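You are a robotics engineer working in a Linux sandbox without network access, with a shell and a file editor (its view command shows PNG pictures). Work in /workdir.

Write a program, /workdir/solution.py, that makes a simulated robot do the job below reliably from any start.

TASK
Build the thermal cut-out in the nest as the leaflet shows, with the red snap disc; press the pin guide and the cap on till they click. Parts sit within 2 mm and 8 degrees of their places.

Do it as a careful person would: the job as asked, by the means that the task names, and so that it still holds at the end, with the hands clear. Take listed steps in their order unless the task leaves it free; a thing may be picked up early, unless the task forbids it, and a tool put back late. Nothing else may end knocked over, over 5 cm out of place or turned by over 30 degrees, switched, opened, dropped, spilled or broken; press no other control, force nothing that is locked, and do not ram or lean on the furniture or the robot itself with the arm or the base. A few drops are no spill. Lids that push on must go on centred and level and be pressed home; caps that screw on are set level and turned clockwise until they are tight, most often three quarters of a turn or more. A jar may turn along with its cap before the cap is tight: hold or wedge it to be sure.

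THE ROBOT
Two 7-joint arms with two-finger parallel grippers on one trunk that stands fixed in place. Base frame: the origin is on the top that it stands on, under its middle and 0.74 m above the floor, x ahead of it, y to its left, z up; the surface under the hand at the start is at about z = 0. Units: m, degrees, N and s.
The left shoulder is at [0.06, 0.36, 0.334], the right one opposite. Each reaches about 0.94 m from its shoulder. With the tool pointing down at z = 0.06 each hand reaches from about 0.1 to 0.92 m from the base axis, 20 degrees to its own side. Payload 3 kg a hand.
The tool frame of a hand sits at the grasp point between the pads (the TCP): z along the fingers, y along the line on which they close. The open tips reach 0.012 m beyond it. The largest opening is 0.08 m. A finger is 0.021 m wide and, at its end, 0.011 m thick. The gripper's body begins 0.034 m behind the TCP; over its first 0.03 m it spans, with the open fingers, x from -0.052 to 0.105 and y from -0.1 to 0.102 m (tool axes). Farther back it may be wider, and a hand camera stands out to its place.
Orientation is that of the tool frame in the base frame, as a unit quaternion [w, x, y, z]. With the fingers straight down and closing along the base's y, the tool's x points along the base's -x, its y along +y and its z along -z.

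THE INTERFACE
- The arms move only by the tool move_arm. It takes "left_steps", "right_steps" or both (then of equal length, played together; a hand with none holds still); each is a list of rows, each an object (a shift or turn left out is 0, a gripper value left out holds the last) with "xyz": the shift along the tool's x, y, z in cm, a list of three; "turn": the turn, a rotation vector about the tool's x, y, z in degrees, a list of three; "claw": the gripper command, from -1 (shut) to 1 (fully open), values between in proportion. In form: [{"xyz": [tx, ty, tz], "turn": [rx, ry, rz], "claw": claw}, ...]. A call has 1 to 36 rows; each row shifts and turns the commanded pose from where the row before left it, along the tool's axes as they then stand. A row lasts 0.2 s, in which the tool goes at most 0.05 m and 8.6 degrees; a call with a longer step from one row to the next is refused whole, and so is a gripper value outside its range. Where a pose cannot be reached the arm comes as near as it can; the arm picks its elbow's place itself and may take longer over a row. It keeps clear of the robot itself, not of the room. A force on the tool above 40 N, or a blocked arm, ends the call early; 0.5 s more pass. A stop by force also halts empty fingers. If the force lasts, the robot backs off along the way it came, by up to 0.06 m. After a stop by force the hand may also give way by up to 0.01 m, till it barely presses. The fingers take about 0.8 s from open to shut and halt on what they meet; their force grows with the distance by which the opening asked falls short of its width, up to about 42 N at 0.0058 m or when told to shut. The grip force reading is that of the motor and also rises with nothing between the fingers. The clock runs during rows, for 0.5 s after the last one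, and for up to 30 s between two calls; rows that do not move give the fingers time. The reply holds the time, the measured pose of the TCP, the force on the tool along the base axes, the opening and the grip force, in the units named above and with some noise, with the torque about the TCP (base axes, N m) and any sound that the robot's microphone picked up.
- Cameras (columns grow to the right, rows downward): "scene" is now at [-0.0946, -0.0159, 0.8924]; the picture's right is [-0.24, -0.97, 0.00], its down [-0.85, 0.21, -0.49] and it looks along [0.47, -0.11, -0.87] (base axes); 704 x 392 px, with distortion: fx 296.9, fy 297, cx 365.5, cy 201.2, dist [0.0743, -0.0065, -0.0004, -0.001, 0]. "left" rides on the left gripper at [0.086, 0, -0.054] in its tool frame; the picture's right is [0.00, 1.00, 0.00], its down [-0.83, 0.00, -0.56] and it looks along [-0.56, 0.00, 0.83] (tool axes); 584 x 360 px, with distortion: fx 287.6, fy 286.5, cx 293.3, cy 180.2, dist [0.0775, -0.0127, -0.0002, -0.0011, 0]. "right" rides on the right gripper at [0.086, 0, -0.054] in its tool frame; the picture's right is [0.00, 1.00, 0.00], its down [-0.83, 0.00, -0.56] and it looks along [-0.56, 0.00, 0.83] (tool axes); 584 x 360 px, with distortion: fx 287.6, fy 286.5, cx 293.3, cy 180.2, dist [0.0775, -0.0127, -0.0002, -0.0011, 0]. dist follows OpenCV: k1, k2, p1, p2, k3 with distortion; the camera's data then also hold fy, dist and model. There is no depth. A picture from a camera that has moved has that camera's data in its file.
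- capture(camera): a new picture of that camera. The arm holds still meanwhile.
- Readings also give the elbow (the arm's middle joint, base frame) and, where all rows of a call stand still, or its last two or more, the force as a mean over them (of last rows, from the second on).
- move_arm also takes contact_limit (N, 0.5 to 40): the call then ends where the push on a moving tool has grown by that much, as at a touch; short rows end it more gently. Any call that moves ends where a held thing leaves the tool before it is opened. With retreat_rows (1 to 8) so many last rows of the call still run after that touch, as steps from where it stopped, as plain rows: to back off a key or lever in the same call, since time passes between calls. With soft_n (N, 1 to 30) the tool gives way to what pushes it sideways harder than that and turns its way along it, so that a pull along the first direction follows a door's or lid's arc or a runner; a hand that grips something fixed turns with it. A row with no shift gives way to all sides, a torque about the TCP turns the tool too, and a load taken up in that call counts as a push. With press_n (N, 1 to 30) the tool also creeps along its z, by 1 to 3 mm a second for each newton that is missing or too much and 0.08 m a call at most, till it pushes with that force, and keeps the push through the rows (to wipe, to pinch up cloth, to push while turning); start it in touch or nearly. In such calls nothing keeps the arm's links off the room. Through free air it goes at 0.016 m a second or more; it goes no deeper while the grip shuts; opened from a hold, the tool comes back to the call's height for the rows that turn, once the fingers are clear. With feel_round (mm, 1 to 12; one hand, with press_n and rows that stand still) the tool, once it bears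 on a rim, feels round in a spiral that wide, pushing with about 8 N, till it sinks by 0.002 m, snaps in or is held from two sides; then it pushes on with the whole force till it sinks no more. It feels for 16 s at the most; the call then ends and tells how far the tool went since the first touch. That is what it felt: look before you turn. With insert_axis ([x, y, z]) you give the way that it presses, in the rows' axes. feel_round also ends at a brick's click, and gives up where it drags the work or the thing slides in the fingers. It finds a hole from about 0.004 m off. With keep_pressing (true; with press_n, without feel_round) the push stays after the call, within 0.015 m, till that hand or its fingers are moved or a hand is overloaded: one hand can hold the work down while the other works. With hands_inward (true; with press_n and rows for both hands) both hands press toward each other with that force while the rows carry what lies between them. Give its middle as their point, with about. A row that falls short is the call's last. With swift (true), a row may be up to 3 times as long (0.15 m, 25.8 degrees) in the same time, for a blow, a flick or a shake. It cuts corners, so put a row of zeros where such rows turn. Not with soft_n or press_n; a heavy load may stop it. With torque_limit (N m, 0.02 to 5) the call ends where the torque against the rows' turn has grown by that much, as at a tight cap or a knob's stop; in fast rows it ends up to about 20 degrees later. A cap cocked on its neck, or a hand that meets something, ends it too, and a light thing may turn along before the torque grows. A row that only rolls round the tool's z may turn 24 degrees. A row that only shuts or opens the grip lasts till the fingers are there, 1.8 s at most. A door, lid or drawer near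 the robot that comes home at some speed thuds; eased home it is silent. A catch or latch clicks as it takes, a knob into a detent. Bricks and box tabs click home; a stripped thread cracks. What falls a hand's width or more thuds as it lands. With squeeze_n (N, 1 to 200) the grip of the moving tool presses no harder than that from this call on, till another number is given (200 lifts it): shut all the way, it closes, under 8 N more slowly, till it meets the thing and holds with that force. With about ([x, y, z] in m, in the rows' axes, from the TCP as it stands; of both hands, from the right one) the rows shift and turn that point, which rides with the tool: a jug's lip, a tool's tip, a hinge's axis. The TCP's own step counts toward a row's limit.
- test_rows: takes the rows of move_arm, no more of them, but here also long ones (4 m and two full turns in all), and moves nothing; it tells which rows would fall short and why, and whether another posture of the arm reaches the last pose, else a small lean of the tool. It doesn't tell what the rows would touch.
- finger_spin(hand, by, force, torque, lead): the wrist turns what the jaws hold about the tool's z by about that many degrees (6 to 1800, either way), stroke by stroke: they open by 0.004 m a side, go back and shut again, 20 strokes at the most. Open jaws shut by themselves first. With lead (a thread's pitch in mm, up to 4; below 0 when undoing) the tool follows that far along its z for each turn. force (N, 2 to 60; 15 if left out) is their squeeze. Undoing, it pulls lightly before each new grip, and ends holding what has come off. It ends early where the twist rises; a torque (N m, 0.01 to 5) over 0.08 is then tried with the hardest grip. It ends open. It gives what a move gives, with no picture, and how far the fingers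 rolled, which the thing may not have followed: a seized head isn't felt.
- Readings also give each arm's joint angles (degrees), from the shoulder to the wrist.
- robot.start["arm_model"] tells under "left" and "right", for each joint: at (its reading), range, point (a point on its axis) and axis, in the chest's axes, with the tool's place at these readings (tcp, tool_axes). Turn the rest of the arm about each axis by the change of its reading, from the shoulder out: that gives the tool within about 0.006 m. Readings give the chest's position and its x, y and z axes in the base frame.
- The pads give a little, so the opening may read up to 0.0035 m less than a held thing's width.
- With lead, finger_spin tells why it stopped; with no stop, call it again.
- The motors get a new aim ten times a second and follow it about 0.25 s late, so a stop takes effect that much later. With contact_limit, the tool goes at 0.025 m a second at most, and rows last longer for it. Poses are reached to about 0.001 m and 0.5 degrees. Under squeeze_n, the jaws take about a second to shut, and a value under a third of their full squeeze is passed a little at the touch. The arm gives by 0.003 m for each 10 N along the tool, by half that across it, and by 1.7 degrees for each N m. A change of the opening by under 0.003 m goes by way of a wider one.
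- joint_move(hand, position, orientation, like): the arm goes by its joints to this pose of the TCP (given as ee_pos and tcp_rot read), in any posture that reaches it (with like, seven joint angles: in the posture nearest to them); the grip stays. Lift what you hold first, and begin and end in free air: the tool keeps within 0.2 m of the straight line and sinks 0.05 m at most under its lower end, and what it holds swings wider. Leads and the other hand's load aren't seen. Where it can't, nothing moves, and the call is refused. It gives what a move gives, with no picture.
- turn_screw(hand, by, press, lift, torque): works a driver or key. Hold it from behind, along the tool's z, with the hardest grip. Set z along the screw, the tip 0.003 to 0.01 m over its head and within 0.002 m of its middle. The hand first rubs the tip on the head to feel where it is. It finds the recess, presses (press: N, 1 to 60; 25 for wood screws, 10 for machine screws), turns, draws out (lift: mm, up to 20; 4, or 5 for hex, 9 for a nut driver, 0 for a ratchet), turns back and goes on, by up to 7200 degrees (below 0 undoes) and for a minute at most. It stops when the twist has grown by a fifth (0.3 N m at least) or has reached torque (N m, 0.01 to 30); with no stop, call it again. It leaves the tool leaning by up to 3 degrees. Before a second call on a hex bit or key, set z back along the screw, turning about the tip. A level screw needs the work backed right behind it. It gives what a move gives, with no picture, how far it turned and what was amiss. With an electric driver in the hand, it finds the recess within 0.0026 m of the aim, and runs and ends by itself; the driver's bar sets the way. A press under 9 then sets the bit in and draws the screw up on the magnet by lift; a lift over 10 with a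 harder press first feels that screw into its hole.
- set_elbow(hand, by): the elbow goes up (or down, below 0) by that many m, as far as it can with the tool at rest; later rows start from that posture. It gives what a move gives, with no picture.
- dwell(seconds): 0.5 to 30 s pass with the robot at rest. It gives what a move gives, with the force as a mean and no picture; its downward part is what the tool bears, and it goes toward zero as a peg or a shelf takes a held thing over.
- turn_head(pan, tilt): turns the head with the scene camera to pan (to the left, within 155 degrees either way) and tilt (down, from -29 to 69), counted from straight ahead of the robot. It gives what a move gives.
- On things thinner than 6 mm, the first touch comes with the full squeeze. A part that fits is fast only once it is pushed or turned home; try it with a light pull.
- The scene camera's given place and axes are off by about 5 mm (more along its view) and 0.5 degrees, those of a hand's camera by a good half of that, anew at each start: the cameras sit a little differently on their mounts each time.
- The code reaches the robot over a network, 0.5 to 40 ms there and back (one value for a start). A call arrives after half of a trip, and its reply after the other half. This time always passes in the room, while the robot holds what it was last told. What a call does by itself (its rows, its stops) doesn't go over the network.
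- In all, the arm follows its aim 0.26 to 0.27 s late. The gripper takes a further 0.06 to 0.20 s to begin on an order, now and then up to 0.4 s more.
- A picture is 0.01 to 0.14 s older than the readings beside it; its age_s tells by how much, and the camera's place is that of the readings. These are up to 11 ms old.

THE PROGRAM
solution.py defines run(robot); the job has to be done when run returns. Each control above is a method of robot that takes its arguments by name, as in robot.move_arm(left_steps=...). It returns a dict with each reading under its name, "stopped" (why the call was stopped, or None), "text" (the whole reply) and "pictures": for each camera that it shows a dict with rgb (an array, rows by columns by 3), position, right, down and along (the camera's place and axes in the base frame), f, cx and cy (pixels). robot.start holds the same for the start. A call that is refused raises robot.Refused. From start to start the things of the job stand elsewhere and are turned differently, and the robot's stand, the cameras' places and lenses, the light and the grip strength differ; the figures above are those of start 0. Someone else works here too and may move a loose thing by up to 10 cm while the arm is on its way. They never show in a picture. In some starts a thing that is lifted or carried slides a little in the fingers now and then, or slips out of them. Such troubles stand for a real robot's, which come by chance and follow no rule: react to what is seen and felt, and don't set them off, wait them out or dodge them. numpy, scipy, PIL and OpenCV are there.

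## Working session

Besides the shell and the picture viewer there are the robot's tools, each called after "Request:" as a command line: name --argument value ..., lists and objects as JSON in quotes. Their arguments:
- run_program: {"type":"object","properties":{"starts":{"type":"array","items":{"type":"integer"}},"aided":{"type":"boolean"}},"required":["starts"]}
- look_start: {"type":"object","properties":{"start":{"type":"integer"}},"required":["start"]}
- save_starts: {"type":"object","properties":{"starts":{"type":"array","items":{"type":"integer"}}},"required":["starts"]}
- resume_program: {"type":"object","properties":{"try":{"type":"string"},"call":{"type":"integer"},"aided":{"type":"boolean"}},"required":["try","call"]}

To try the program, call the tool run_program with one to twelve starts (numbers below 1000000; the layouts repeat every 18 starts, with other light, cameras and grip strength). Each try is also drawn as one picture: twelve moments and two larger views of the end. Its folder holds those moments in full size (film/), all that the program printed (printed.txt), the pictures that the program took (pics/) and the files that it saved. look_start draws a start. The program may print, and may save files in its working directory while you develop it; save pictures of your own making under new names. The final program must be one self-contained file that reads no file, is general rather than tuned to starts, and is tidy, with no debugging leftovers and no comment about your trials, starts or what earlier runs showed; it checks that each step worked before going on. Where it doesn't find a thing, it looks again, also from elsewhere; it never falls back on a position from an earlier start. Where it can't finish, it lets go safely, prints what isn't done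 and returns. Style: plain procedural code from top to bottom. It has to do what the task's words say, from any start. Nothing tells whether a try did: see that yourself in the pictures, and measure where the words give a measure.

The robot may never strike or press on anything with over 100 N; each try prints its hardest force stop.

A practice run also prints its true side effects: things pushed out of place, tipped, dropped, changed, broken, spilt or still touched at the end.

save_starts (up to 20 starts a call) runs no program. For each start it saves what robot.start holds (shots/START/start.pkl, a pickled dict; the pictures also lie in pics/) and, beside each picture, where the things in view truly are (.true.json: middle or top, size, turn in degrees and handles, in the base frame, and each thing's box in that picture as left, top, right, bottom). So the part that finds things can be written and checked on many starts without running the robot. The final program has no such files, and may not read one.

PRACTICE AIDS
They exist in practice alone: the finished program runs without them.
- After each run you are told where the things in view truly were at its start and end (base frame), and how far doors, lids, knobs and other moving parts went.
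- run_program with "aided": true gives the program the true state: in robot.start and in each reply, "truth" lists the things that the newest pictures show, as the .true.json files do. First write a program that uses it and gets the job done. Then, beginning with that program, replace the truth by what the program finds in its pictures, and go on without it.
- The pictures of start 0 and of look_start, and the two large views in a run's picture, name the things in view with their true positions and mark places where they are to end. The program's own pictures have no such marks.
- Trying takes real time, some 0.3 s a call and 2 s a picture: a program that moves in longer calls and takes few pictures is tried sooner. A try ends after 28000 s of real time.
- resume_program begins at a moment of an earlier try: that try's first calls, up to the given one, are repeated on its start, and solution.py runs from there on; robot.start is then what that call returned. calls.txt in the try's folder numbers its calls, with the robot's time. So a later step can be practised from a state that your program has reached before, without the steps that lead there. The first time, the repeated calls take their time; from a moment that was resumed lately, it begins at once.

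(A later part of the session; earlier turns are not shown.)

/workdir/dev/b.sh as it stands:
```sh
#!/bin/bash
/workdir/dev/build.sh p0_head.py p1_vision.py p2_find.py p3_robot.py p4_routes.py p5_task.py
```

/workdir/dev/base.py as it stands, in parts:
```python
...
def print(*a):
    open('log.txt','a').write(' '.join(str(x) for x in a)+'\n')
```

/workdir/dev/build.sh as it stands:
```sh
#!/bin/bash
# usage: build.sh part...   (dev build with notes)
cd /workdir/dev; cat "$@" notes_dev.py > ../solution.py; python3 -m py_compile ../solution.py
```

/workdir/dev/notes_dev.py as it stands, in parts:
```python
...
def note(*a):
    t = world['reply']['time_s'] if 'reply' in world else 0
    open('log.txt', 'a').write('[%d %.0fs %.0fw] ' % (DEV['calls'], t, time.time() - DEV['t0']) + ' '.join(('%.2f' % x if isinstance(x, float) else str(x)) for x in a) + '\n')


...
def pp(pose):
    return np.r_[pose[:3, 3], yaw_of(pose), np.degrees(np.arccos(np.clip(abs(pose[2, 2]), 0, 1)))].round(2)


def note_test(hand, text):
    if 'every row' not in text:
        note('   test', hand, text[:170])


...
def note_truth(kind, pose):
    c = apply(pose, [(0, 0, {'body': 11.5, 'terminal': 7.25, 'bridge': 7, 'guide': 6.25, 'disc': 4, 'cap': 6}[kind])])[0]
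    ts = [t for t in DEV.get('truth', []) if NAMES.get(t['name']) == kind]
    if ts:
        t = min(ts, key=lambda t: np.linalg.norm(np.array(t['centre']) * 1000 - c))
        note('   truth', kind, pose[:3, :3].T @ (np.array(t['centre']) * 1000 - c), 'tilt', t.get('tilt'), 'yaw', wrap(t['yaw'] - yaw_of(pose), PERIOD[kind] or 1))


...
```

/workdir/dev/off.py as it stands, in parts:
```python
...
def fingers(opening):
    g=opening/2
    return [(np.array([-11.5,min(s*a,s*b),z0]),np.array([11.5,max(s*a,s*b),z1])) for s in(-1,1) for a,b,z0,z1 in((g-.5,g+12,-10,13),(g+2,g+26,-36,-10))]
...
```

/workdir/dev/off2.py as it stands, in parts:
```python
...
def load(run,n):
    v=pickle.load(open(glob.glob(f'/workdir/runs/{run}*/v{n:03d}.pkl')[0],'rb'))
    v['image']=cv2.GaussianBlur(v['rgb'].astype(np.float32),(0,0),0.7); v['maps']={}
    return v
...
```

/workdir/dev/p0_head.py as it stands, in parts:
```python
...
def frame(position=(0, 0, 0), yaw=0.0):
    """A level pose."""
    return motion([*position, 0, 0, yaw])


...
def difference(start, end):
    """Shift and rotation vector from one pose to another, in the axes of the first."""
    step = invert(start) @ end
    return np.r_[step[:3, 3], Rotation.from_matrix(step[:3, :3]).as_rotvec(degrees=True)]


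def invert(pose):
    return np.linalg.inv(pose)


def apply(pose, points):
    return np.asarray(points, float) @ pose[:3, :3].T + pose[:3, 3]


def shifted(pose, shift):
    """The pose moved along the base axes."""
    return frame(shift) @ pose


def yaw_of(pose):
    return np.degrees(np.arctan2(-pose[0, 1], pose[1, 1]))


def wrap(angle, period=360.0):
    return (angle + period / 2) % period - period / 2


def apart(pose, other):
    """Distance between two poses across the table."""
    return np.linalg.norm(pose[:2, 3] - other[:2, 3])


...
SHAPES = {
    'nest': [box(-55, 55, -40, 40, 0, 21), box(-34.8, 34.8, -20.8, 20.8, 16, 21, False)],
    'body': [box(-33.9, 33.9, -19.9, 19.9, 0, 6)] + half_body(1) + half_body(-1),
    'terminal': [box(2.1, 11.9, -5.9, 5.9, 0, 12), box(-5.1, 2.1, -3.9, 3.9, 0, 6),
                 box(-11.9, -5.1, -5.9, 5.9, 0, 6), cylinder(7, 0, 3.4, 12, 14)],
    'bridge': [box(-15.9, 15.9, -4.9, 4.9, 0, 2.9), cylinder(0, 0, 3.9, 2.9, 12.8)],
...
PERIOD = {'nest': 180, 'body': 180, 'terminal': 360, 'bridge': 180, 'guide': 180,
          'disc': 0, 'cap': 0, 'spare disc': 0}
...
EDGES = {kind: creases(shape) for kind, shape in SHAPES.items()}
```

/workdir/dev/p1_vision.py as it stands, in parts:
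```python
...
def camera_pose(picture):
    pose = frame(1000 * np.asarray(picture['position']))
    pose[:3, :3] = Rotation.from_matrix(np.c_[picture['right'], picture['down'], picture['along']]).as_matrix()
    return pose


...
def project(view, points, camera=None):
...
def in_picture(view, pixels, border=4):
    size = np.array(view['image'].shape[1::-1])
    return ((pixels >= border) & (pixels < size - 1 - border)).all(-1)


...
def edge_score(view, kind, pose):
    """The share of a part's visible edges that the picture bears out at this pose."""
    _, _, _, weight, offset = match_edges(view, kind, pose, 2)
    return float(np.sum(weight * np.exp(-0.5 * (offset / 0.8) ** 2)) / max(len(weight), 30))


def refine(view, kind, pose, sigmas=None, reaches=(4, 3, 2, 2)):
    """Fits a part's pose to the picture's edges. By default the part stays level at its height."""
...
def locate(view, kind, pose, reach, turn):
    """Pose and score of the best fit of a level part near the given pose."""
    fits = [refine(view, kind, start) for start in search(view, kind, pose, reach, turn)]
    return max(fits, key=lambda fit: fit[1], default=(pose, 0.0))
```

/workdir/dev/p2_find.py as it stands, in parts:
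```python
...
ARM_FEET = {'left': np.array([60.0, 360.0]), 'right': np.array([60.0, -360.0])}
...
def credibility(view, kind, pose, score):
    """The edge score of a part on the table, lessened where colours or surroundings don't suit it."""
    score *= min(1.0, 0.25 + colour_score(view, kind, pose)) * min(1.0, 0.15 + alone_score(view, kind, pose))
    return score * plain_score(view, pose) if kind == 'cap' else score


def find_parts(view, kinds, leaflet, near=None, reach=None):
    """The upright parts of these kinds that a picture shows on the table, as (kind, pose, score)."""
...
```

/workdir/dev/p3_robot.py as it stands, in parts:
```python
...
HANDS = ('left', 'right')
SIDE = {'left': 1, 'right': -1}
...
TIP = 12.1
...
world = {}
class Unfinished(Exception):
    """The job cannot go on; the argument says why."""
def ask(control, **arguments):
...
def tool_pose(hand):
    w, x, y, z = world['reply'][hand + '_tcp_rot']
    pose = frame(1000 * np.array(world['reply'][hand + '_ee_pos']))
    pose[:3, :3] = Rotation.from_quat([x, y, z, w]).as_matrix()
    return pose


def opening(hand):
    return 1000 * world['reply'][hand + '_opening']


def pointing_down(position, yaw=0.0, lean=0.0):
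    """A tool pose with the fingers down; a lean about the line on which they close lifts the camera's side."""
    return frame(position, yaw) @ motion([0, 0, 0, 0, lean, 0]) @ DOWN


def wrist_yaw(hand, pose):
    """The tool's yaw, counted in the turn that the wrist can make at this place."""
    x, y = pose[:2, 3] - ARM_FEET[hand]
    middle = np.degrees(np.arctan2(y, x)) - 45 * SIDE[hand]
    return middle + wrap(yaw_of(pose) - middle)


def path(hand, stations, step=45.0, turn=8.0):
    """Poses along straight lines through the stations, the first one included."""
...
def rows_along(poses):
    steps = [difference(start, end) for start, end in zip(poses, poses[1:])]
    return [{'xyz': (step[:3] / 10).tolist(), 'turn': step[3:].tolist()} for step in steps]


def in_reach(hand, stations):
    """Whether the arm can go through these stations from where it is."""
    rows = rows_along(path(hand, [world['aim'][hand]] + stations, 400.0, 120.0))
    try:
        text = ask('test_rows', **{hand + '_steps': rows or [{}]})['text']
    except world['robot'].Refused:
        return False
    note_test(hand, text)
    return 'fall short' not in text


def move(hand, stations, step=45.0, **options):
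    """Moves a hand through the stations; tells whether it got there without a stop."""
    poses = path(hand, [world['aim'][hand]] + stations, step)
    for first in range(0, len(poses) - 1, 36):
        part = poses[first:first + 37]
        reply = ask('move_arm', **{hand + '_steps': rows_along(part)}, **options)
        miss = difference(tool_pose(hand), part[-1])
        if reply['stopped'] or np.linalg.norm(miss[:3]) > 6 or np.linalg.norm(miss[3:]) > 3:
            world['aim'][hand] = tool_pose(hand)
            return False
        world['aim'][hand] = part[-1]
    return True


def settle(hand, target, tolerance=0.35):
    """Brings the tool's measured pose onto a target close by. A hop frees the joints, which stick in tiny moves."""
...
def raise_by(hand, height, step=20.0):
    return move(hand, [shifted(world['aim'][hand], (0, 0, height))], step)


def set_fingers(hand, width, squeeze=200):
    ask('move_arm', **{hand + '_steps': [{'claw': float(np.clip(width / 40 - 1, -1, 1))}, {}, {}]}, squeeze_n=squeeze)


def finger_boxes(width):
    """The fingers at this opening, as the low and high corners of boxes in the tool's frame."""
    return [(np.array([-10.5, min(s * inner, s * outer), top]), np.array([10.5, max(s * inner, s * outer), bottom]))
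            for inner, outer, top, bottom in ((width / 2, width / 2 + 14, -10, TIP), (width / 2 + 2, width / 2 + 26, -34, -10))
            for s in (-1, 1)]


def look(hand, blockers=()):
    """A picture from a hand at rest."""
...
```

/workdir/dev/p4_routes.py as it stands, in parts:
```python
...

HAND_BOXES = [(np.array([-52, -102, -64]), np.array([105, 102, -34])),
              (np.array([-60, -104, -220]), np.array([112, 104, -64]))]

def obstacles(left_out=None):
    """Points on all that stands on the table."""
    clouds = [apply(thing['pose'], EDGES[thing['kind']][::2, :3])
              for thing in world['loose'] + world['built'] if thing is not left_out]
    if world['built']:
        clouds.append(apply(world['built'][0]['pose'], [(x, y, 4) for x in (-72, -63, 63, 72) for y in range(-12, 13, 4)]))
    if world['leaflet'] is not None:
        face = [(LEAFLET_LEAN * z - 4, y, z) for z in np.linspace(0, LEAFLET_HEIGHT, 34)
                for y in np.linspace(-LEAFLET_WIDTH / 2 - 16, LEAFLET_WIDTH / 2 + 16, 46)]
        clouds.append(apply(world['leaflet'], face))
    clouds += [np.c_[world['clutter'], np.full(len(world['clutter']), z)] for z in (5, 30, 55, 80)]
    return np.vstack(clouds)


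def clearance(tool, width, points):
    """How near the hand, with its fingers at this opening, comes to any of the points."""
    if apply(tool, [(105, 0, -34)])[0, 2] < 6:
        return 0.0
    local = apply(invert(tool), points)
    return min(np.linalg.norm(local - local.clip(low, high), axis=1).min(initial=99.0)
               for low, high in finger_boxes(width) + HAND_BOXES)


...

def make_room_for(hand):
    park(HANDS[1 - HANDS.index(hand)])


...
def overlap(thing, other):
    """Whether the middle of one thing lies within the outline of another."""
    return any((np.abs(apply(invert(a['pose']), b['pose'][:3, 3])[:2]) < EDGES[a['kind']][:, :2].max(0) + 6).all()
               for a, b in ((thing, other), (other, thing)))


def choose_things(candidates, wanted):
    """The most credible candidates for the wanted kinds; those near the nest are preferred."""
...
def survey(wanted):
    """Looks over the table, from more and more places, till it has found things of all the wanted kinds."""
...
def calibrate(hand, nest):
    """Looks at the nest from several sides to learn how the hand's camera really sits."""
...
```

```bash
cd /workdir
python3 - <<'E'
import re
p='/workdir/dev/p3_robot.py'; s=open(p).read()
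a=s.index('def in_reach('); b=s.index('def move(')
s=s[:a]+'''def rehearse(hand, stations):
    """What the robot says of a way through these stations from where the hand is; nothing moves."""
    rows = rows_along(path(hand, [world['aim'][hand]] + stations, 400.0, 120.0))
    try:
        text = ask('test_rows', **{hand + '_steps': rows or [{}]})['text']
    except world['robot'].Refused:
        return 'too long, it would fall short'
    note_test(hand, text, stations[-1])
    return text


'''+s[b:]
s=s.replace('''    return [(np.array([-10.5, min(s * inner, s * outer), top]), np.array([10.5, max(s * inner, s * outer), bottom]))
            for inner, outer, top, bottom in ((width / 2, width / 2 + 14, -10, TIP), (width / 2 + 2, width / 2 + 26, -34, -10))
            for s in (-1, 1)]''','''    boxes = [[(-10.5, width / 2, -10), (10.5, width / 2 + 14, TIP)],
             [(-10.5, width / 2 + 2, -34), (10.5, width / 2 + 26, -10)]]
    return np.sort(np.vstack([boxes, np.multiply(boxes, (1, -1, 1))]), axis=1)''')
open(p,'w').write(s)

p='/workdir/dev/p4_routes.py'; s=open(p).read()
a=s.index('HAND_BOXES = '); b=s.index('def obstacles(')
s=s[:a]+'''# The gripper's body, the box on its back, the camera and the wrist, as corners of boxes in the tool's frame.
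HAND_BOXES = np.array([[(-28, -103, -110), (28, 103, -34)], [(-53, -20, -85), (-28, 20, -40)],
                       [(28, -20, -100), (106, 20, -56)], [(66, -20, -56), (92, 20, -40)],
                       [(-55, -55, -260), (55, 55, -110)]], float)

# The room that the fingers and what they hold need on a journey.
LOAD_BOX = np.array([[(-36, -45, -34), (36, 45, 22)]], float)

# Points on the axes of the arms' feet and of the mast, with the distance that a hand keeps from them.
POSTS = [(np.array([(*foot, z) for foot in ARM_FEET.values() for z in range(0, 91, 15)]), 98),
         (np.array([(0, 0, z) for z in range(0, 400, 15)], float), 32)]


'''+s[b:]
s=s.replace("LEAFLET_LEAN * z - 4, y, z","LEAFLET_LEAN * z - 7, y, z")
a=s.index('def clearance('); b=s.index('def make_room_for(')
s=s[:a]+'''def distance_to(boxes, tool, points):
    """How near any of the points comes to boxes that ride with the tool."""
    local = apply(invert(tool), points)
    return min(np.linalg.norm(local - local.clip(low, high), axis=1).min(initial=999.0) for low, high in boxes)


def clearance(tool, fingers, points):
    """How near a hand with these fingers comes to any of the points; 0 if it meets the table or the robot."""
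    lowest = tool[2, 3] + (HAND_BOXES * tool[2, :3]).min(1).sum(1).min()
    if lowest < 4 or any(distance_to(HAND_BOXES, tool, axis) < radius for axis, radius in POSTS):
        return 0.0
    return distance_to([*fingers, *HAND_BOXES], tool, points)


def at_height(pose, z):
    return shifted(pose, (0, 0, z - pose[2, 3]))


def routes(hand, start, end, left_out=None):
    """Lists of stations that lead up, across and down to the end with the hand clear of everything."""
    points = obstacles(left_out)
    top = max([24.0] + [apply(thing['pose'], EDGES[thing['kind']][:, :3])[:, 2].max() for thing in world['built']])
    aside = np.array([np.clip(min(start[0, 3], end[0, 3]), 250, 300), (start[1, 3] + end[1, 3]) / 2])
    for height in (top + 34, 170, 330):
        up, over = (at_height(pose, max(height, pose[2, 3])) for pose in (start, end))
        ways = [[up, over]]
        for place in (aside, start[:2, 3], end[:2, 3]):
            via = [*place, max(up[2, 3], over[2, 3])]
            ways.append([up, shifted(up, via - up[:3, 3]), shifted(over, via - over[:3, 3]), over])
        for way in ways:
            if all(clearance(pose, LOAD_BOX, points) > 9 for pose in path(hand, way, 25.0, 12.0)):
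                yield way + [end]


def find_route(hand, end, left_out=None, before=()):
    """The stations of a clear route that the arm can follow, beginning with those given; None if there is none."""
    for way in routes(hand, before[-1] if before else world['aim'][hand], end, left_out):
        verdict = rehearse(hand, [*before, *way])
        if 'fall short' not in verdict:
            return [*before, *way]
        if 'no clear posture' in verdict:
            break
    return None


def travel(hand, end, left_out=None):
    """Takes a hand to a pose by a clear route; tells whether it got there."""
    way = find_route(hand, end, left_out)
    return way is not None and move(hand, way)


def twisted(hand):
    """Whether the arm has wandered far from its upright posture."""
    joints = world['reply'][hand + '_joint angles']
    return abs(joints[2]) > 60 or abs(joints[0]) > 115


def unfold(hand):
    """Frees an arm that finds no route: the hand rises, and leaves its shoulder where it is folded up close to it."""
    outward = world['aim'][hand][:2, 3] - ARM_FEET[hand]
    radius = np.linalg.norm(outward)
    shift = outward / radius * np.clip(370 - radius, 0, 100)
    note('unfold', hand, pp(world['aim'][hand]), shift)
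    move(hand, [shifted(world['aim'][hand], (*shift, max(150 - world['aim'][hand][2, 3], 20)))], 5.0, contact_limit=10)
    raise_by(hand, max(360 - world['aim'][hand][2, 3], 0))


def park(hand):
    """Takes a hand up and out of the way, and sets its arm upright."""
    place = pointing_down((360, 420 * SIDE[hand], 360))
    if apart(world['aim'][hand], place) > 5 and not travel(hand, place):
        unfold(hand)
    if twisted(hand) or apart(world['aim'][hand], place) > 5:
        note('joint move', hand, world['reply'][hand + '_joint angles'])
        try:
            ask('joint_move', hand=hand, position=(place[:3, 3] / 1000).tolist(), orientation=[0, 0, 1, 0],
                like=[-8, -45, 0, 157, 0, 68, -8])
        except world['robot'].Refused as refusal:
            print(f'The {hand} arm could not be parked: {refusal}')
        world['aim'][hand] = tool_pose(hand)
        note('   now', world['reply'][hand + '_joint angles'])


'''+s[b:]
open(p,'w').write(s)

p='/workdir/dev/notes_dev.py'; s=open(p).read()
s=s.replace('''def note_test(hand, text):
    if 'every row' not in text:
        note('   test', hand, text[:170])''','''def note_test(hand, text, end):
    if 'every row' not in text:
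        note('   test', hand, pp(end), text[text.find('short: ') + 7:][:260])''')
open(p,'w').write(s)
E
cat > dev/p5_task.py <<'E'


# ---------------------------------------------------------------- planning a grip

ORDER = ['body', 'terminal', 'terminal', 'bridge', 'guide', 'disc', 'cap']
FLAT_SIDED = ('body', 'terminal', 'guide')
SNAPS_ON = ('guide', 'cap')

# For each part: the fingertips' place on it, and the turns and widths at which it can be gripped.
GRIPS = {
    'body': ((0, 0, 8), [(0, 40), (180, 40), (90, 46), (270, 46)]),
    'terminal': ((12.8, 0, 2), [(0, 12), (180, 12)]),
    'bridge': ((0, 0, 7), [(turn, 8) for turn in range(0, 360, 15)]),
    'guide': ((0, 0, 3.5), [(0, 40), (180, 40), (90, 46), (270, 46)]),
    'disc': ((0, 0, 5), [(turn, 30) for turn in range(0, 360, 15)]),
    'cap': ((0, 0, 3), [(turn, 41) for turn in range(0, 360, 15)]),
}

# Leans of the hand for getting at a part that is hemmed in, and how far short of its middle the fingertips stay.
SIDE_GRIPS = [(0, 0), (-12, 0), (20, 0), (-22, 0), (35, 0), (-22, 5), (-30, 0), (-30, 3), (-30, 6)]

# For each part: the part that carries it, its seat on that one, how far above the seat it meets its guides,
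# and how near the seat it comes without being pressed.
SEATS = {
    'body': ('nest', (0, 0, 16), 5, 1.5), 'terminal': ('body', (21.5, 0, 6), 12, 1.5),
    'bridge': ('body', (0, 0, 12), 6, 1.5), 'guide': ('body', (0, 0, 18), 5, 3.0),
    'disc': ('guide', (0, 0, 8), 4.5, 1.5), 'cap': ('guide', (0, 0, 8), 8.5, 5.2),
}


def height_of(kind):
    return EDGES[kind][:, 2].max()


def carrier_of(kind):
    return next(thing for thing in world['built'] if thing['kind'] == SEATS[kind][0])


def free_seats(kind):
    """The poses, on the part that carries it, which a part may take."""
    seats = [frame(yaw=turn) @ frame(SEATS[kind][1]) for turn in range(0, 360, 180 if PERIOD[kind] else 30)]
    taken = [thing['pose'] for thing in world['built'] if thing['kind'] == kind]
    return [seat for seat in seats if all(apart(carrier_of(kind)['pose'] @ seat, pose) > 10 for pose in taken)]


def strain(hand, tool):
    """A cost that grows as a pose nears the limits of the arm's reach or of its wrist, or one that has failed."""
    x, y = tool[:2, 3] - ARM_FEET[hand]
    radius, roll = np.hypot(x, y), abs(wrist_yaw(hand, tool) - np.degrees(np.arctan2(y, x)) + 45 * SIDE[hand])
    failures = sum(other == hand and np.abs(difference(pose, tool)).max() < 10 for other, pose in world['failed'])
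    return max(360 - radius, 0) / 30 + max(radius - 600, 0) / 60 + roll / 150 + max(roll - 140, 0) / 5 + failures


def room_to_grip(tool, width, points):
    return min(clearance(tool, finger_boxes(width + extra), points) for extra in (0, 10))


def grip_options(thing, pose):
    """Ways to take a loose part from this pose straight to a seat, the best first."""
    kind, points, options = thing['kind'], obstacles(thing), []
    tips, turns = GRIPS[kind]
    for turn, width in turns:
        grip = pointing_down(np.add(tips, (0, 0, TIP)), turn)
        room = room_to_grip(pose @ grip, width, points)
        for seat in free_seats(kind) if room > 1.5 else []:
            placed = carrier_of(kind)['pose'] @ seat @ grip
            for hand in HANDS if clearance(placed, finger_boxes(width + 5), points) > 0.4 else []:
                cost = 12 / room + strain(hand, pose @ grip) + strain(hand, placed) + (turn % 180 > 0) * bool(PERIOD[kind])
                options.append({'hand': hand, 'grip': grip, 'width': width, 'seat': seat, 'cost': cost})
    return sorted(options, key=lambda option: option['cost'])


def side_grips(thing):
    """Ways to get hold of a loose part just to move it, leaning or askew if need be; the best first."""
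    kind, points, options = thing['kind'], obstacles(thing), []
    lowest = 4.5 if kind == 'bridge' else 1.5
    outline = EDGES[kind][EDGES[kind][:, 2] > lowest, :2]
    for turn, (lean, short) in itertools.product(range(0, 360, 15), SIDE_GRIPS):
        width, askew = np.ptp(outline @ frame(yaw=turn)[:2, 1]), bool(turn % 90) and kind in FLAT_SIDED
        tips = pointing_down((0, 0, lowest + 10 * abs(np.sin(np.radians(lean)))), turn) @ frame((short, 0, 0))
        grip = pointing_down(tips[:3, 3], turn, lean) @ frame((0, 0, -TIP))
        room = room_to_grip(thing['pose'] @ grip, width, points)
        for hand in HANDS if room > 1.5 and width < 70 else []:
            cost = 12 / room + strain(hand, thing['pose'] @ grip) + abs(lean) / 15 + short / 5 + 2 * askew + width / 40
            options.append({'hand': hand, 'grip': grip, 'width': width, 'cost': cost})
    return sorted(options, key=lambda option: option['cost'])


def free_places(thing):
    """Poses on the open table from which a part can be taken to its seat, each with the cost of that."""
    points, nest = obstacles(thing)[:, :2], world['built'][0]['pose']
    spots = [np.array([x, nest[1, 3] + y]) for x in range(160, 381, 20) for y in range(-220, 221, 20)]
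    spots.sort(key=lambda spot: np.linalg.norm(spot - thing['pose'][:2, 3]) / 30 + max(abs(spot[1]) - 150, 0) / 4
               + max(240 - spot[0], 0) / 8 - min(np.linalg.norm(points - spot, axis=1).min(), 60))
    chosen = []
    for spot in spots[:60]:
        if len(chosen) < 4 and all(np.linalg.norm(spot - other) > 70 for other in chosen):
            chosen.append(spot)
    places = [frame((*spot, 0), yaw_of(thing['pose']) + turn) for spot in chosen
              for turn in ((0, 50, -50, 100, -100) if thing['kind'] in FLAT_SIDED else (0,))]
    return [(place, options[0]['cost']) for place in places if (options := grip_options(thing, place))]


def places_for(hand, grip, places, points):
    """Those of the free places where a hand with this grip has room to put the part, the best first."""
    ranked = sorted(places, key=lambda entry: entry[1] + strain(hand, entry[0] @ grip))
    return [place for place, _ in ranked if clearance(place @ grip, finger_boxes(60), points) > 6]


def reachable(thing, options, count):
    """Of each hand's best options those that its arm can get to, with the route there."""
    for hand in dict.fromkeys(option['hand'] for option in options):
        make_room_for(hand)
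        for option in [option for option in options if option['hand'] == hand][:count]:
            there = find_route(hand, thing['pose'] @ option['grip'], thing)
            if there:
                yield option, there


def plan_grip(thing):
    """The best way to take a loose part to a seat that an arm can really follow; None if there is none."""
    for option, there in reachable(thing, grip_options(thing, thing['pose']), 16):
        if find_route(option['hand'], carrier_of(thing['kind'])['pose'] @ option['seat'] @ option['grip'], thing, there):
            note('plan', thing['kind'], option['hand'], pp(there[-1]), 'cost', option['cost'])
            return option
    return None


def plan_move_aside(thing):
    """A way to take a part from where it is hemmed in to the open table; None if there is none."""
    places = free_places(thing)
    for option, there in reachable(thing, side_grips(thing), 30):
        for place in places_for(option['hand'], option['grip'], places, obstacles(thing))[:4]:
            if find_route(option['hand'], place @ option['grip'], thing, there):
                note('plan aside', thing['kind'], option['hand'], pp(there[-1]), 'to', pp(place), 'cost', option['cost'])
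                return dict(option, place=place)
    return None


# ---------------------------------------------------------------- picking a part up

def blockers(things):
    return [(SHAPES[thing['kind']], thing['pose']) for thing in things]


def without(things, thing):
    return [other for other in things if other is not thing]


def nearest_turn(kind, pose, former):
    """Of the poses in which a part looks the same, the one turned most like the former."""
    turn = wrap(yaw_of(pose) - yaw_of(former))
    return pose @ frame(yaw=(wrap(turn, PERIOD[kind]) if PERIOD[kind] else 0) - turn)


def update_loose(view, thing):
    """Renews the places of a part and its neighbours from a picture; tells whether the part was seen."""
    missing = []
    for other in world['loose']:
        shown = in_picture(view, project(view, other['pose'][:3, 3]), 30)
        if other is thing or shown and apart(other['pose'], thing['pose']) < 120:
            pose, score = locate(view, other['kind'], other['pose'], 6, 180 if other['kind'] == 'terminal' else 14)
            note('   seen', other['kind'], pp(pose), 'moved', apart(pose, other['pose']), 'score', score, credibility(view, other['kind'], pose, score))
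            if credibility(view, other['kind'], pose, score) > 0.4:
                other['pose'] = pose
            else:
                missing.append(other)
    for other in list(missing):
        kind = other['kind']
        sightings = [{'kind': kind, 'pose': pose, 'credit': score}
                     for _, pose, score in find_parts(view, [kind], world['leaflet'], other['pose'], 130)]
        sightings = [sighting for sighting in sightings if sighting['credit'] > 0.4
                     and not any(overlap(sighting, known) for known in without(world['loose'], other))]
        for sighting in choose_things(sightings, [kind]):
            note('   found again', kind, pp(sighting['pose']), sighting['credit'])
            other['pose'] = nearest_turn(kind, sighting['pose'], other['pose'])
            missing = without(missing, other)
    return all(other is not thing for other in missing)


def look_for(hand, thing, yaw):
    """Looks at a loose part from above, and from higher up if it is not there; tells whether it was seen."""
    for z, lean in ((130, 0), (290, 20)):
        spots = (apply(frame(thing['pose'][:3, 3], yaw), (-back, 0, z)) for back in (0, 50, 100))
        if any(travel(hand, pointing_down(spot, yaw, lean * share)) for spot, share in zip(spots, (1, 0.5, 0))):
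            if update_loose(look(hand), thing):
                return True
    world['mistaken'].append((thing['kind'], thing['pose']))
    world['loose'] = without(world['loose'], thing)
    return False


def pose_in_hand(kind, tool, pose):
    """Where a part that stood at this pose sits in the tool's frame once the pads have centred and squared it."""
    held = invert(tool) @ pose
    if kind in FLAT_SIDED:
        held[:3, :3] = frame(yaw=-wrap(np.degrees(np.arctan2(held[1, 0], held[0, 0])), 90))[:3, :3] @ held[:3, :3]
    held[1, 3] = 0
    return held


def pick_up(thing, option):
    """Grips a loose part; tells whether the hand holds it. If not, the grip has to be planned anew."""
    hand, kind, grip, planned = option['hand'], thing['kind'], option['grip'], thing['pose']
    set_fingers(hand, option['width'] + 10)
    if not look_for(hand, thing, yaw_of(planned @ grip)):
        return False
    change = difference(planned, thing['pose'])
    if np.linalg.norm(change[:2]) > 6 or abs(change[5]) > 8:
        return False
    height = height_of(kind) + 7 + TIP - grip[2, 3] + 10 * abs(grip[2, 0])
    if not (travel(hand, shifted(thing['pose'] @ grip, (0, 0, height + 20)), thing)
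            and move(hand, [shifted(thing['pose'] @ grip, (0, 0, height))], 5.0, contact_limit=4)):
        return False
    pose, score = locate(look(hand, blockers(world['built'])), kind, thing['pose'], 3, 5)
    note('hover', kind, pp(pose), difference(thing['pose'], pose), score)
    if score < 0.35:
        return False
    thing['pose'] = pose
    settle(hand, shifted(pose @ grip, (0, 0, height)), 0.6)
    if move(hand, [shifted(world['aim'][hand], (0, 0, -height))], 3.0, contact_limit=3):
        settle(hand, pose @ grip, 0.45)
        set_fingers(hand, 0)
        note('gripped', kind, 'opening', opening(hand), difference(pose @ grip, tool_pose(hand)))
        if -4 < opening(hand) - option['width'] < 2 or 'place' in option and opening(hand) > 3:
            world['loose'] = without(world['loose'], thing)
            world['holding'] = dict(option, kind=kind, origin=pose, held=pose_in_hand(kind, tool_pose(hand), pose))
            return True
        set_fingers(hand, option['width'] + 10)
    raise_by(hand, height + 10)
    return False


# ---------------------------------------------------------------- putting a part down

def still_held():
    """Whether anything is left between the fingers of the hand that carries a part."""
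    if world['holding'] and opening(world['holding']['hand']) < 3:
        note('LOST', world['holding']['kind'], pp(tool_pose(world['holding']['hand'])))
        world['holding'] = None
    return world['holding'] is not None


def release():
    holding, world['holding'] = world['holding'], None
    set_fingers(holding['hand'], holding['width'] + 6)
    raise_by(holding['hand'], 30, 10.0)


def set_down(place):
    """Puts the held part on the table at this place; tells whether the hand is empty then."""
    kind, hand, grip = (world['holding'][key] for key in ('kind', 'hand', 'grip'))
    if travel(hand, shifted(place @ grip, (0, 0, 14))) and still_held():
        move(hand, [shifted(place @ grip, (0, 0, -3))], 1.0, contact_limit=2.5)
        note('set down', kind, difference(place @ grip, tool_pose(hand)))
        release()
        world['loose'].insert(0, {'kind': kind, 'pose': place})
    return not still_held()


def put_back():
    """Sets the held part down where it came from, or else on the open table."""
    holding = world['holding']
    if set_down(holding['origin']):
        return
    park(holding['hand'])
    places = free_places({'kind': holding['kind'], 'pose': holding['origin']})
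    places = [holding['origin']] + places_for(holding['hand'], holding['grip'], places, obstacles())
    if still_held() and not any(set_down(place) for place in places):
        raise Unfinished(f'the {holding["kind"]} cannot be put down')


# ---------------------------------------------------------------- putting a part in

def check_grip():
    """A picture of the held part if it still sits in the fingers as it was gripped, else None.
    The bridge may turn about its pin; that is allowed for."""
    holding = world['holding']
    kind, view = holding['kind'], look(holding['hand'], blockers(world['built']))
    pose = view['tool'] @ holding['held']
    if kind == 'bridge':
        pose = pose @ frame(yaw=yaw_of(invert(pose) @ locate(view, kind, pose, 1, 18)[0]))
        note('   turned', difference(view['tool'] @ holding['held'], pose)[5])
        holding['held'] = invert(view['tool']) @ pose
    sags = np.arange(-2, 12.1, 0.5)
    scores = [edge_score(view, kind, shifted(pose, (0, 0, -sag))) for sag in sags]
    note('held', kind, 'opening', opening(holding['hand']), 'sag', sags[np.argmax(scores)], max(scores))
    note_truth(kind, pose)
    return view if still_held() and sags[np.argmax(scores)] < 2 and max(scores) > 0.28 else None


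def lower_into(seat):
    """Lowers the held part onto its seat; tells whether it got there.
    Where the part lands on a rim, it is lifted and tried at the next likeliest spot."""
    holding = world['holding']
    hand, (depth, enough) = holding['hand'], SEATS[holding['kind']][2:]
    line = np.linspace(-2.4, 2.4, 25)
    offsets = np.stack(np.meshgrid(line, line, indexing='ij'), -1)
    chance = (1 + np.square(offsets / (0.75, 0.65)).sum(-1)) ** -3.0
    for _ in range(12):
        nominal = seat @ invert(holding['held'])
        offset = offsets.reshape(-1, 2)[cv2.GaussianBlur(chance, (0, 0), 2).argmax()]
        settle(hand, shifted(nominal @ frame((*offset, 0)), (0, 0, depth + 2.5)))
        height = depth + 2.5
        for limit in (3, 4, 5, 5):
            move(hand, [at_height(world['aim'][hand], nominal[2, 3] - 2)], 1.0, contact_limit=limit)
            miss = difference(nominal, tool_pose(hand))
            sunk, height = height + miss[2], -miss[2]
            note('lowered', offset, miss, world['reply'][hand + '_wrist_force'])
            if not still_held():
                return False
            if height < enough:
                return True
            if sunk < 0.3 or height > depth - 0.5:
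                break
        chance *= 1 - 0.9 * np.exp(-(np.square(offsets - miss[:2]).sum(-1) / 0.6 ** 2) ** 2)
        move(hand, [at_height(world['aim'][hand], nominal[2, 3] + max(depth, height) + 3)], 4.0)
        if check_grip() is None:
            break
    return False


def press_home(hand, kind, seat, yaw):
    """Presses on a part with both fingertips till it has clicked and lies at the height of its seat."""
    home = pointing_down(apply(seat, (0, 0, height_of(kind) + TIP)), yaw)
    set_fingers(hand, 22)
    settle(hand, shifted(home, (0, 0, 9)), 0.6)
    move(hand, [shifted(home, (0, 0, -2))], 1.0, contact_limit=4)
    for force in (16, 22, 30):
        ask('move_arm', **{hand + '_steps': [{}] * 12}, press_n=force)
        world['aim'][hand] = tool_pose(hand)
        height = tool_pose(hand)[2, 3] - home[2, 3]
        note('pressed', force, difference(home, tool_pose(hand)), world['reply'][hand + '_wrist_force'], world['clicked'])
        if world['clicked'] and height < 1.5:
            break
    raise_by(hand, 20, 10.0)
    if height > (1.5 if world['clicked'] else 0.6):
        raise Unfinished(f'the {kind} does not click home')


def check_seated(hand, kind, seat):
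    """The pose of a part that has been put in, as seen from just above it or, failing that, from higher up."""
    set_fingers(hand, 80)
    for _ in range(3):
        pose, score = locate(look(hand, blockers(world['built'])), kind, seat, 2, 6)
        miss = difference(seat, pose)
        note('placed', kind, pp(pose), miss, score)
        if np.linalg.norm(miss[:2]) < 2.2 and abs(miss[5]) < 8 and score > 0.35:
            return pose
        raise_by(hand, 30)
    raise Unfinished(f'the {kind} does not sit as it should')


def put_in():
    """Takes the held part to its seat and leaves it there; tells whether that could be done with this grip."""
    holding = world['holding']
    hand, kind, carrier = holding['hand'], holding['kind'], carrier_of(holding['kind'])
    above = shifted(carrier['pose'] @ holding['seat'] @ invert(holding['held']), (0, 0, SEATS[kind][2] + 5))
    if not (travel(hand, shifted(above, (0, 0, 9))) and still_held()
            and move(hand, [above], 3.0, contact_limit=3) and still_held()):
        return False
    view = check_grip()
    if view is None:
        return False
    view['blockers'] = blockers(without(world['built'], carrier)) + [(SHAPES[kind], view['tool'] @ holding['held'])]
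    pose, score = refine(view, carrier['kind'], carrier['pose'], (0.5, 0.5, 0, 0, 0, 0.5))
    note('carrier', difference(carrier['pose'], pose), score)
    seat = pose @ holding['seat']
    world['clicked'] = False
    if not lower_into(seat):
        return False
    release()
    if kind in SNAPS_ON:
        press_home(hand, kind, seat, yaw_of(above))
    world['built'].append({'kind': kind, 'pose': check_seated(hand, kind, seat)})
    return True


# ---------------------------------------------------------------- the job

def still_to_do():
    return ORDER[max(len(world['built']) - 1, 0):]


def plan_next(kind):
    """A loose part of this kind and a way to grip it. The table is surveyed anew where there is none."""
    for attempt in range(3):
        if attempt:
            world['loose'] = survey(still_to_do() + ['spare disc'])
        for hand in HANDS:
            if twisted(hand):
                park(hand)
        for planner, thing in itertools.product((plan_grip, plan_move_aside), world['loose']):
            option = planner(thing) if thing['kind'] == kind else None
            if option:
                return thing, option
        note('no plan', kind, sum(thing['kind'] == kind for thing in world['loose']))
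    raise Unfinished(f'no {kind} was found within reach')


def fit_part(kind):
    """Gets one part from the table into its seat."""
    for _ in range(16):
        thing, option = plan_next(kind)
        attempt = option['hand'], thing['pose'] @ option['grip']
        if not pick_up(thing, option):
            world['failed'].append(attempt)
        elif 'place' in option:
            set_down(option['place'])
        elif put_in():
            return
        if still_held():
            put_back()
    raise Unfinished(f'the {kind} could not be fitted')


def let_go():
    """Lowers a part that is still held onto whatever lies below it and opens the fingers."""
    if still_held():
        hand = world['holding']['hand']
        move(hand, [at_height(world['aim'][hand], TIP)], 4.0, contact_limit=3)
        release()


def run(robot):
    world.update(robot=robot, reply=robot.start, table={}, loose=[], built=[], mistaken=[], failed=[], holding=None,
                 leaflet=None, clutter=np.zeros((0, 2)))
    world['aim'] = {hand: tool_pose(hand) for hand in HANDS}
    world['mount'] = {hand: invert(tool_pose(hand)) @ camera_pose(robot.start['pictures'][hand]) for hand in HANDS}
    try:
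        for hand in HANDS:
            move(hand, [at_height(world['aim'][hand], max(330, world['aim'][hand][2, 3]))])
        world['built'] = survey(['nest'])
        if not world['built']:
            raise Unfinished('the nest was not found')
        for hand in HANDS:
            calibrate(hand, world['built'][0])
        for kind in ORDER:
            fit_part(kind)
        print('The cut-out is built.')
    except (Unfinished, robot.Refused) as trouble:
        note('UNFINISHED', trouble)
        let_go()
        print(f'Not done: {trouble}. Still to be fitted: {", ".join(still_to_do())}.')
    for hand in HANDS:
        park(hand)
    note('end')
E
dev/b.sh; cat > dev/t15.py <<'E'
import sys; sys.path.insert(0,'dev')
from off2 import *
N={'ceramic body': 'body', 'terminal block': 'terminal', 'contact bridge': 'bridge', 'red snap disc': 'disc', 'blue snap disc': 'spare disc', 'pin guide': 'guide', 'sensing cap': 'cap'}
def layout(s):
    seen={}; leaf=[]
    for f in glob.glob(f'/workdir/runs/00[67]_start{s+18}/sv_*.pkl'):
        for t in pickle.load(open(f,'rb')).get('truth',[]):
            if t['name'] in N: seen[(N[t['name']],tuple(t['centre'][:2]))]=t['yaw']
            if t['name']=='leaflet': leaf.append(t)
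    loose=[{'kind':k[0],'pose':frame((k[1][0]*1000,k[1][1]*1000,0),y)} for k,y in seen.items()]
    blue=[t for t in loose if t['kind']=='spare disc'][0]['pose']
    l=min(leaf,key=lambda t:t['centre'][1])
    return loose,frame((blue[0,3]-120,blue[1,3]+40,0),90),frame(np.r_[l['centre'][:2],0]*1000,l['yaw']+90)@frame((-96.5,0,0))
if __name__=='__main__':
  for s in map(int,sys.argv[1:]):
    loose,nest,leaf=layout(s)
    world.update(loose=loose,built=[{'kind':'nest','pose':nest}],leaflet=leaf,clutter=np.zeros((0,2)),failed=[])
    out=[]; t0=time.time()
    for kind in ORDER:
        ts=[t for t in world['loose'] if t['kind']==kind]; t=ts[0]
        o=grip_options(t,t['pose'])
        if o and o[0]['cost']<4: out.append('%s %s %.1f'%(kind[:4],o[0]['hand'][0],o[0]['cost']))
        else:
            sg=side_grips(t); fp=free_places(t)
            out.append('[%s direct %s side %s places %d]'%(kind,[(x['hand'][0],round(float(x['cost']),1)) for x in o[:2]],[(x['hand'][0],round(float(x['cost']),1),*pp(t['pose']@x['grip'])[3:].round().tolist()) for x in sg[:3]],len(fp)))
        world['loose']=without(world['loose'],t); world['built'].append({'kind':kind,'pose':carrier_of(kind)['pose']@free_seats(kind)[0]})
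    print(s,' | '.join(out),'%.0fs'%(time.time()-t0))
E
python3 dev/t15.py $(seq 0 17)
```

```text
0 body l 0.5 | [terminal direct [] side [('r', 2.6, 148.0, 0.0), ('l', 2.8, -32.0, 0.0), ('r', 2.8, -32.0, 0.0)] places 20] | term l 0.6 | brid l 1.8 | guid r 3.3 | disc l 1.1 | cap l 1.0 4s
1 body r 1.5 | term l 1.6 | term l 1.9 | brid l 0.5 | guid l 1.0 | disc r 0.5 | cap l 0.9 3s
2 body r 1.1 | term l 1.1 | term l 2.8 | brid r 1.5 | guid r 0.8 | disc r 0.7 | cap r 0.3 3s
3 body r 0.9 | term l 1.4 | term r 1.4 | brid r 0.8 | guid r 2.3 | disc r 0.8 | cap r 0.7 3s
4 body r 1.0 | [terminal direct [] side [('l', 4.5, -9.0, 12.0), ('r', 4.6, 6.0, 12.0), ('l', 4.7, 6.0, 12.0)] places 19] | term l 1.6 | brid l 0.7 | guid l 1.5 | disc l 0.3 | cap l 0.9 5s
5 body r 1.4 | term l 1.8 | term r 1.2 | brid r 0.9 | guid l 0.7 | disc r 1.3 | cap l 0.4 3s
6 body r 0.4 | [terminal direct [] side [('l', 2.4, -150.0, 0.0), ('r', 2.5, 30.0, 0.0), ('r', 2.8, -150.0, 0.0)] places 14] | term l 1.0 | brid l 1.8 | guid l 1.4 | disc r 1.6 | cap l 0.4 3s
7 body r 0.7 | term l 0.8 | [terminal direct [] side [('r', 2.4, -28.0, 0.0), ('r', 2.7, -28.0, 12.0), ('r', 2.9, 152.0, 20.0)] places 20] | brid l 0.8 | guid r 2.4 | disc r 1.1 | cap r 0.3 4s
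8 body r 0.7 | [terminal direct [] side [('l', 5.6, -82.0, 30.0), ('r', 15.2, -82.0, 30.0)] places 19] | [terminal direct [('l', 5.7), ('l', 6.8)] side [('l', 2.8, 8.0, 0.0), ('l', 3.1, -172.0, 0.0), ('l', 3.3, -82.0, 0.0)] places 18] | brid l 1.3 | guid l 2.5 | disc r 1.4 | cap r 0.9 5s
9 body r 0.9 | term l 0.5 | [terminal direct [] side [('r', 5.3, 176.0, 0.0), ('l', 5.4, 176.0, 0.0), ('l', 5.5, -4.0, 0.0)] places 20] | brid l 1.3 | [guide direct [] side [('l', 4.3, -33.0, 30.0), ('l', 4.3, -33.0, 22.0), ('r', 4.4, 147.0, 35.0)] places 20] | disc l 1.1 | cap l 0.5 8s
10 body r 1.3 | term l 3.6 | term l 1.8 | brid l 2.4 | guid l 1.3 | disc l 1.0 | cap l 1.5 3s
11 body r 1.4 | term l 1.7 | term r 2.1 | brid r 3.7 | guid r 2.8 | disc r 0.5 | cap l 1.7 3s
12 body r 0.7 | [terminal direct [] side [('l', 2.7, -169.0, 0.0), ('r', 2.7, 11.0, 0.0), ('l', 2.8, -169.0, 12.0)] places 20] | term r 1.8 | brid l 1.2 | guid r 0.4 | disc r 0.5 | [cap direct [] side [('r', 3.3, 62.0, 22.0), ('r', 3.4, 77.0, 22.0), ('r', 3.5, 62.0, 30.0)] places 4] 12s
13 body r 0.2 | [terminal direct [('r', 4.1), ('l', 4.1)] side [('r', 3.1, 144.0, 0.0), ('l', 3.2, -36.0, 0.0), ('l', 3.5, 144.0, 0.0)] places 20] | term l 2.7 | brid r 0.7 | guid l 2.7 | disc l 0.4 | cap l 0.8 6s
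14 body r 1.7 | [terminal direct [('r', 4.1), ('l', 4.8)] side [('l', 1.5, -149.0, 0.0), ('r', 1.7, 31.0, 0.0), ('r', 1.9, -149.0, 0.0)] places 20] | term l 1.2 | brid r 1.1 | guid r 1.1 | disc r 1.4 | cap l 0.4 4s
15 body r 1.9 | term r 1.4 | term l 0.9 | brid r 1.5 | guid r 2.0 | disc r 0.7 | cap r 0.5 3s
16 [body direct [] side [('r', 4.2, 42.0, 22.0), ('l', 4.2, -138.0, 20.0), ('r', 4.3, 42.0, 30.0)] places 19] | term r 1.2 | term r 1.4 | [bridge direct [] side [('r', 3.0, 157.0, 12.0), ('r', 3.0, 142.0, 12.0), ('r', 3.0, 127.0, 12.0)] places 4] | guid r 2.6 | disc r 1.9 | cap r 0.3 7s
17 body l 2.6 | term l 0.4 | term r 1.1 | brid r 0.8 | guid r 1.1 | disc l 0.4 | cap r 0.5 2s
```

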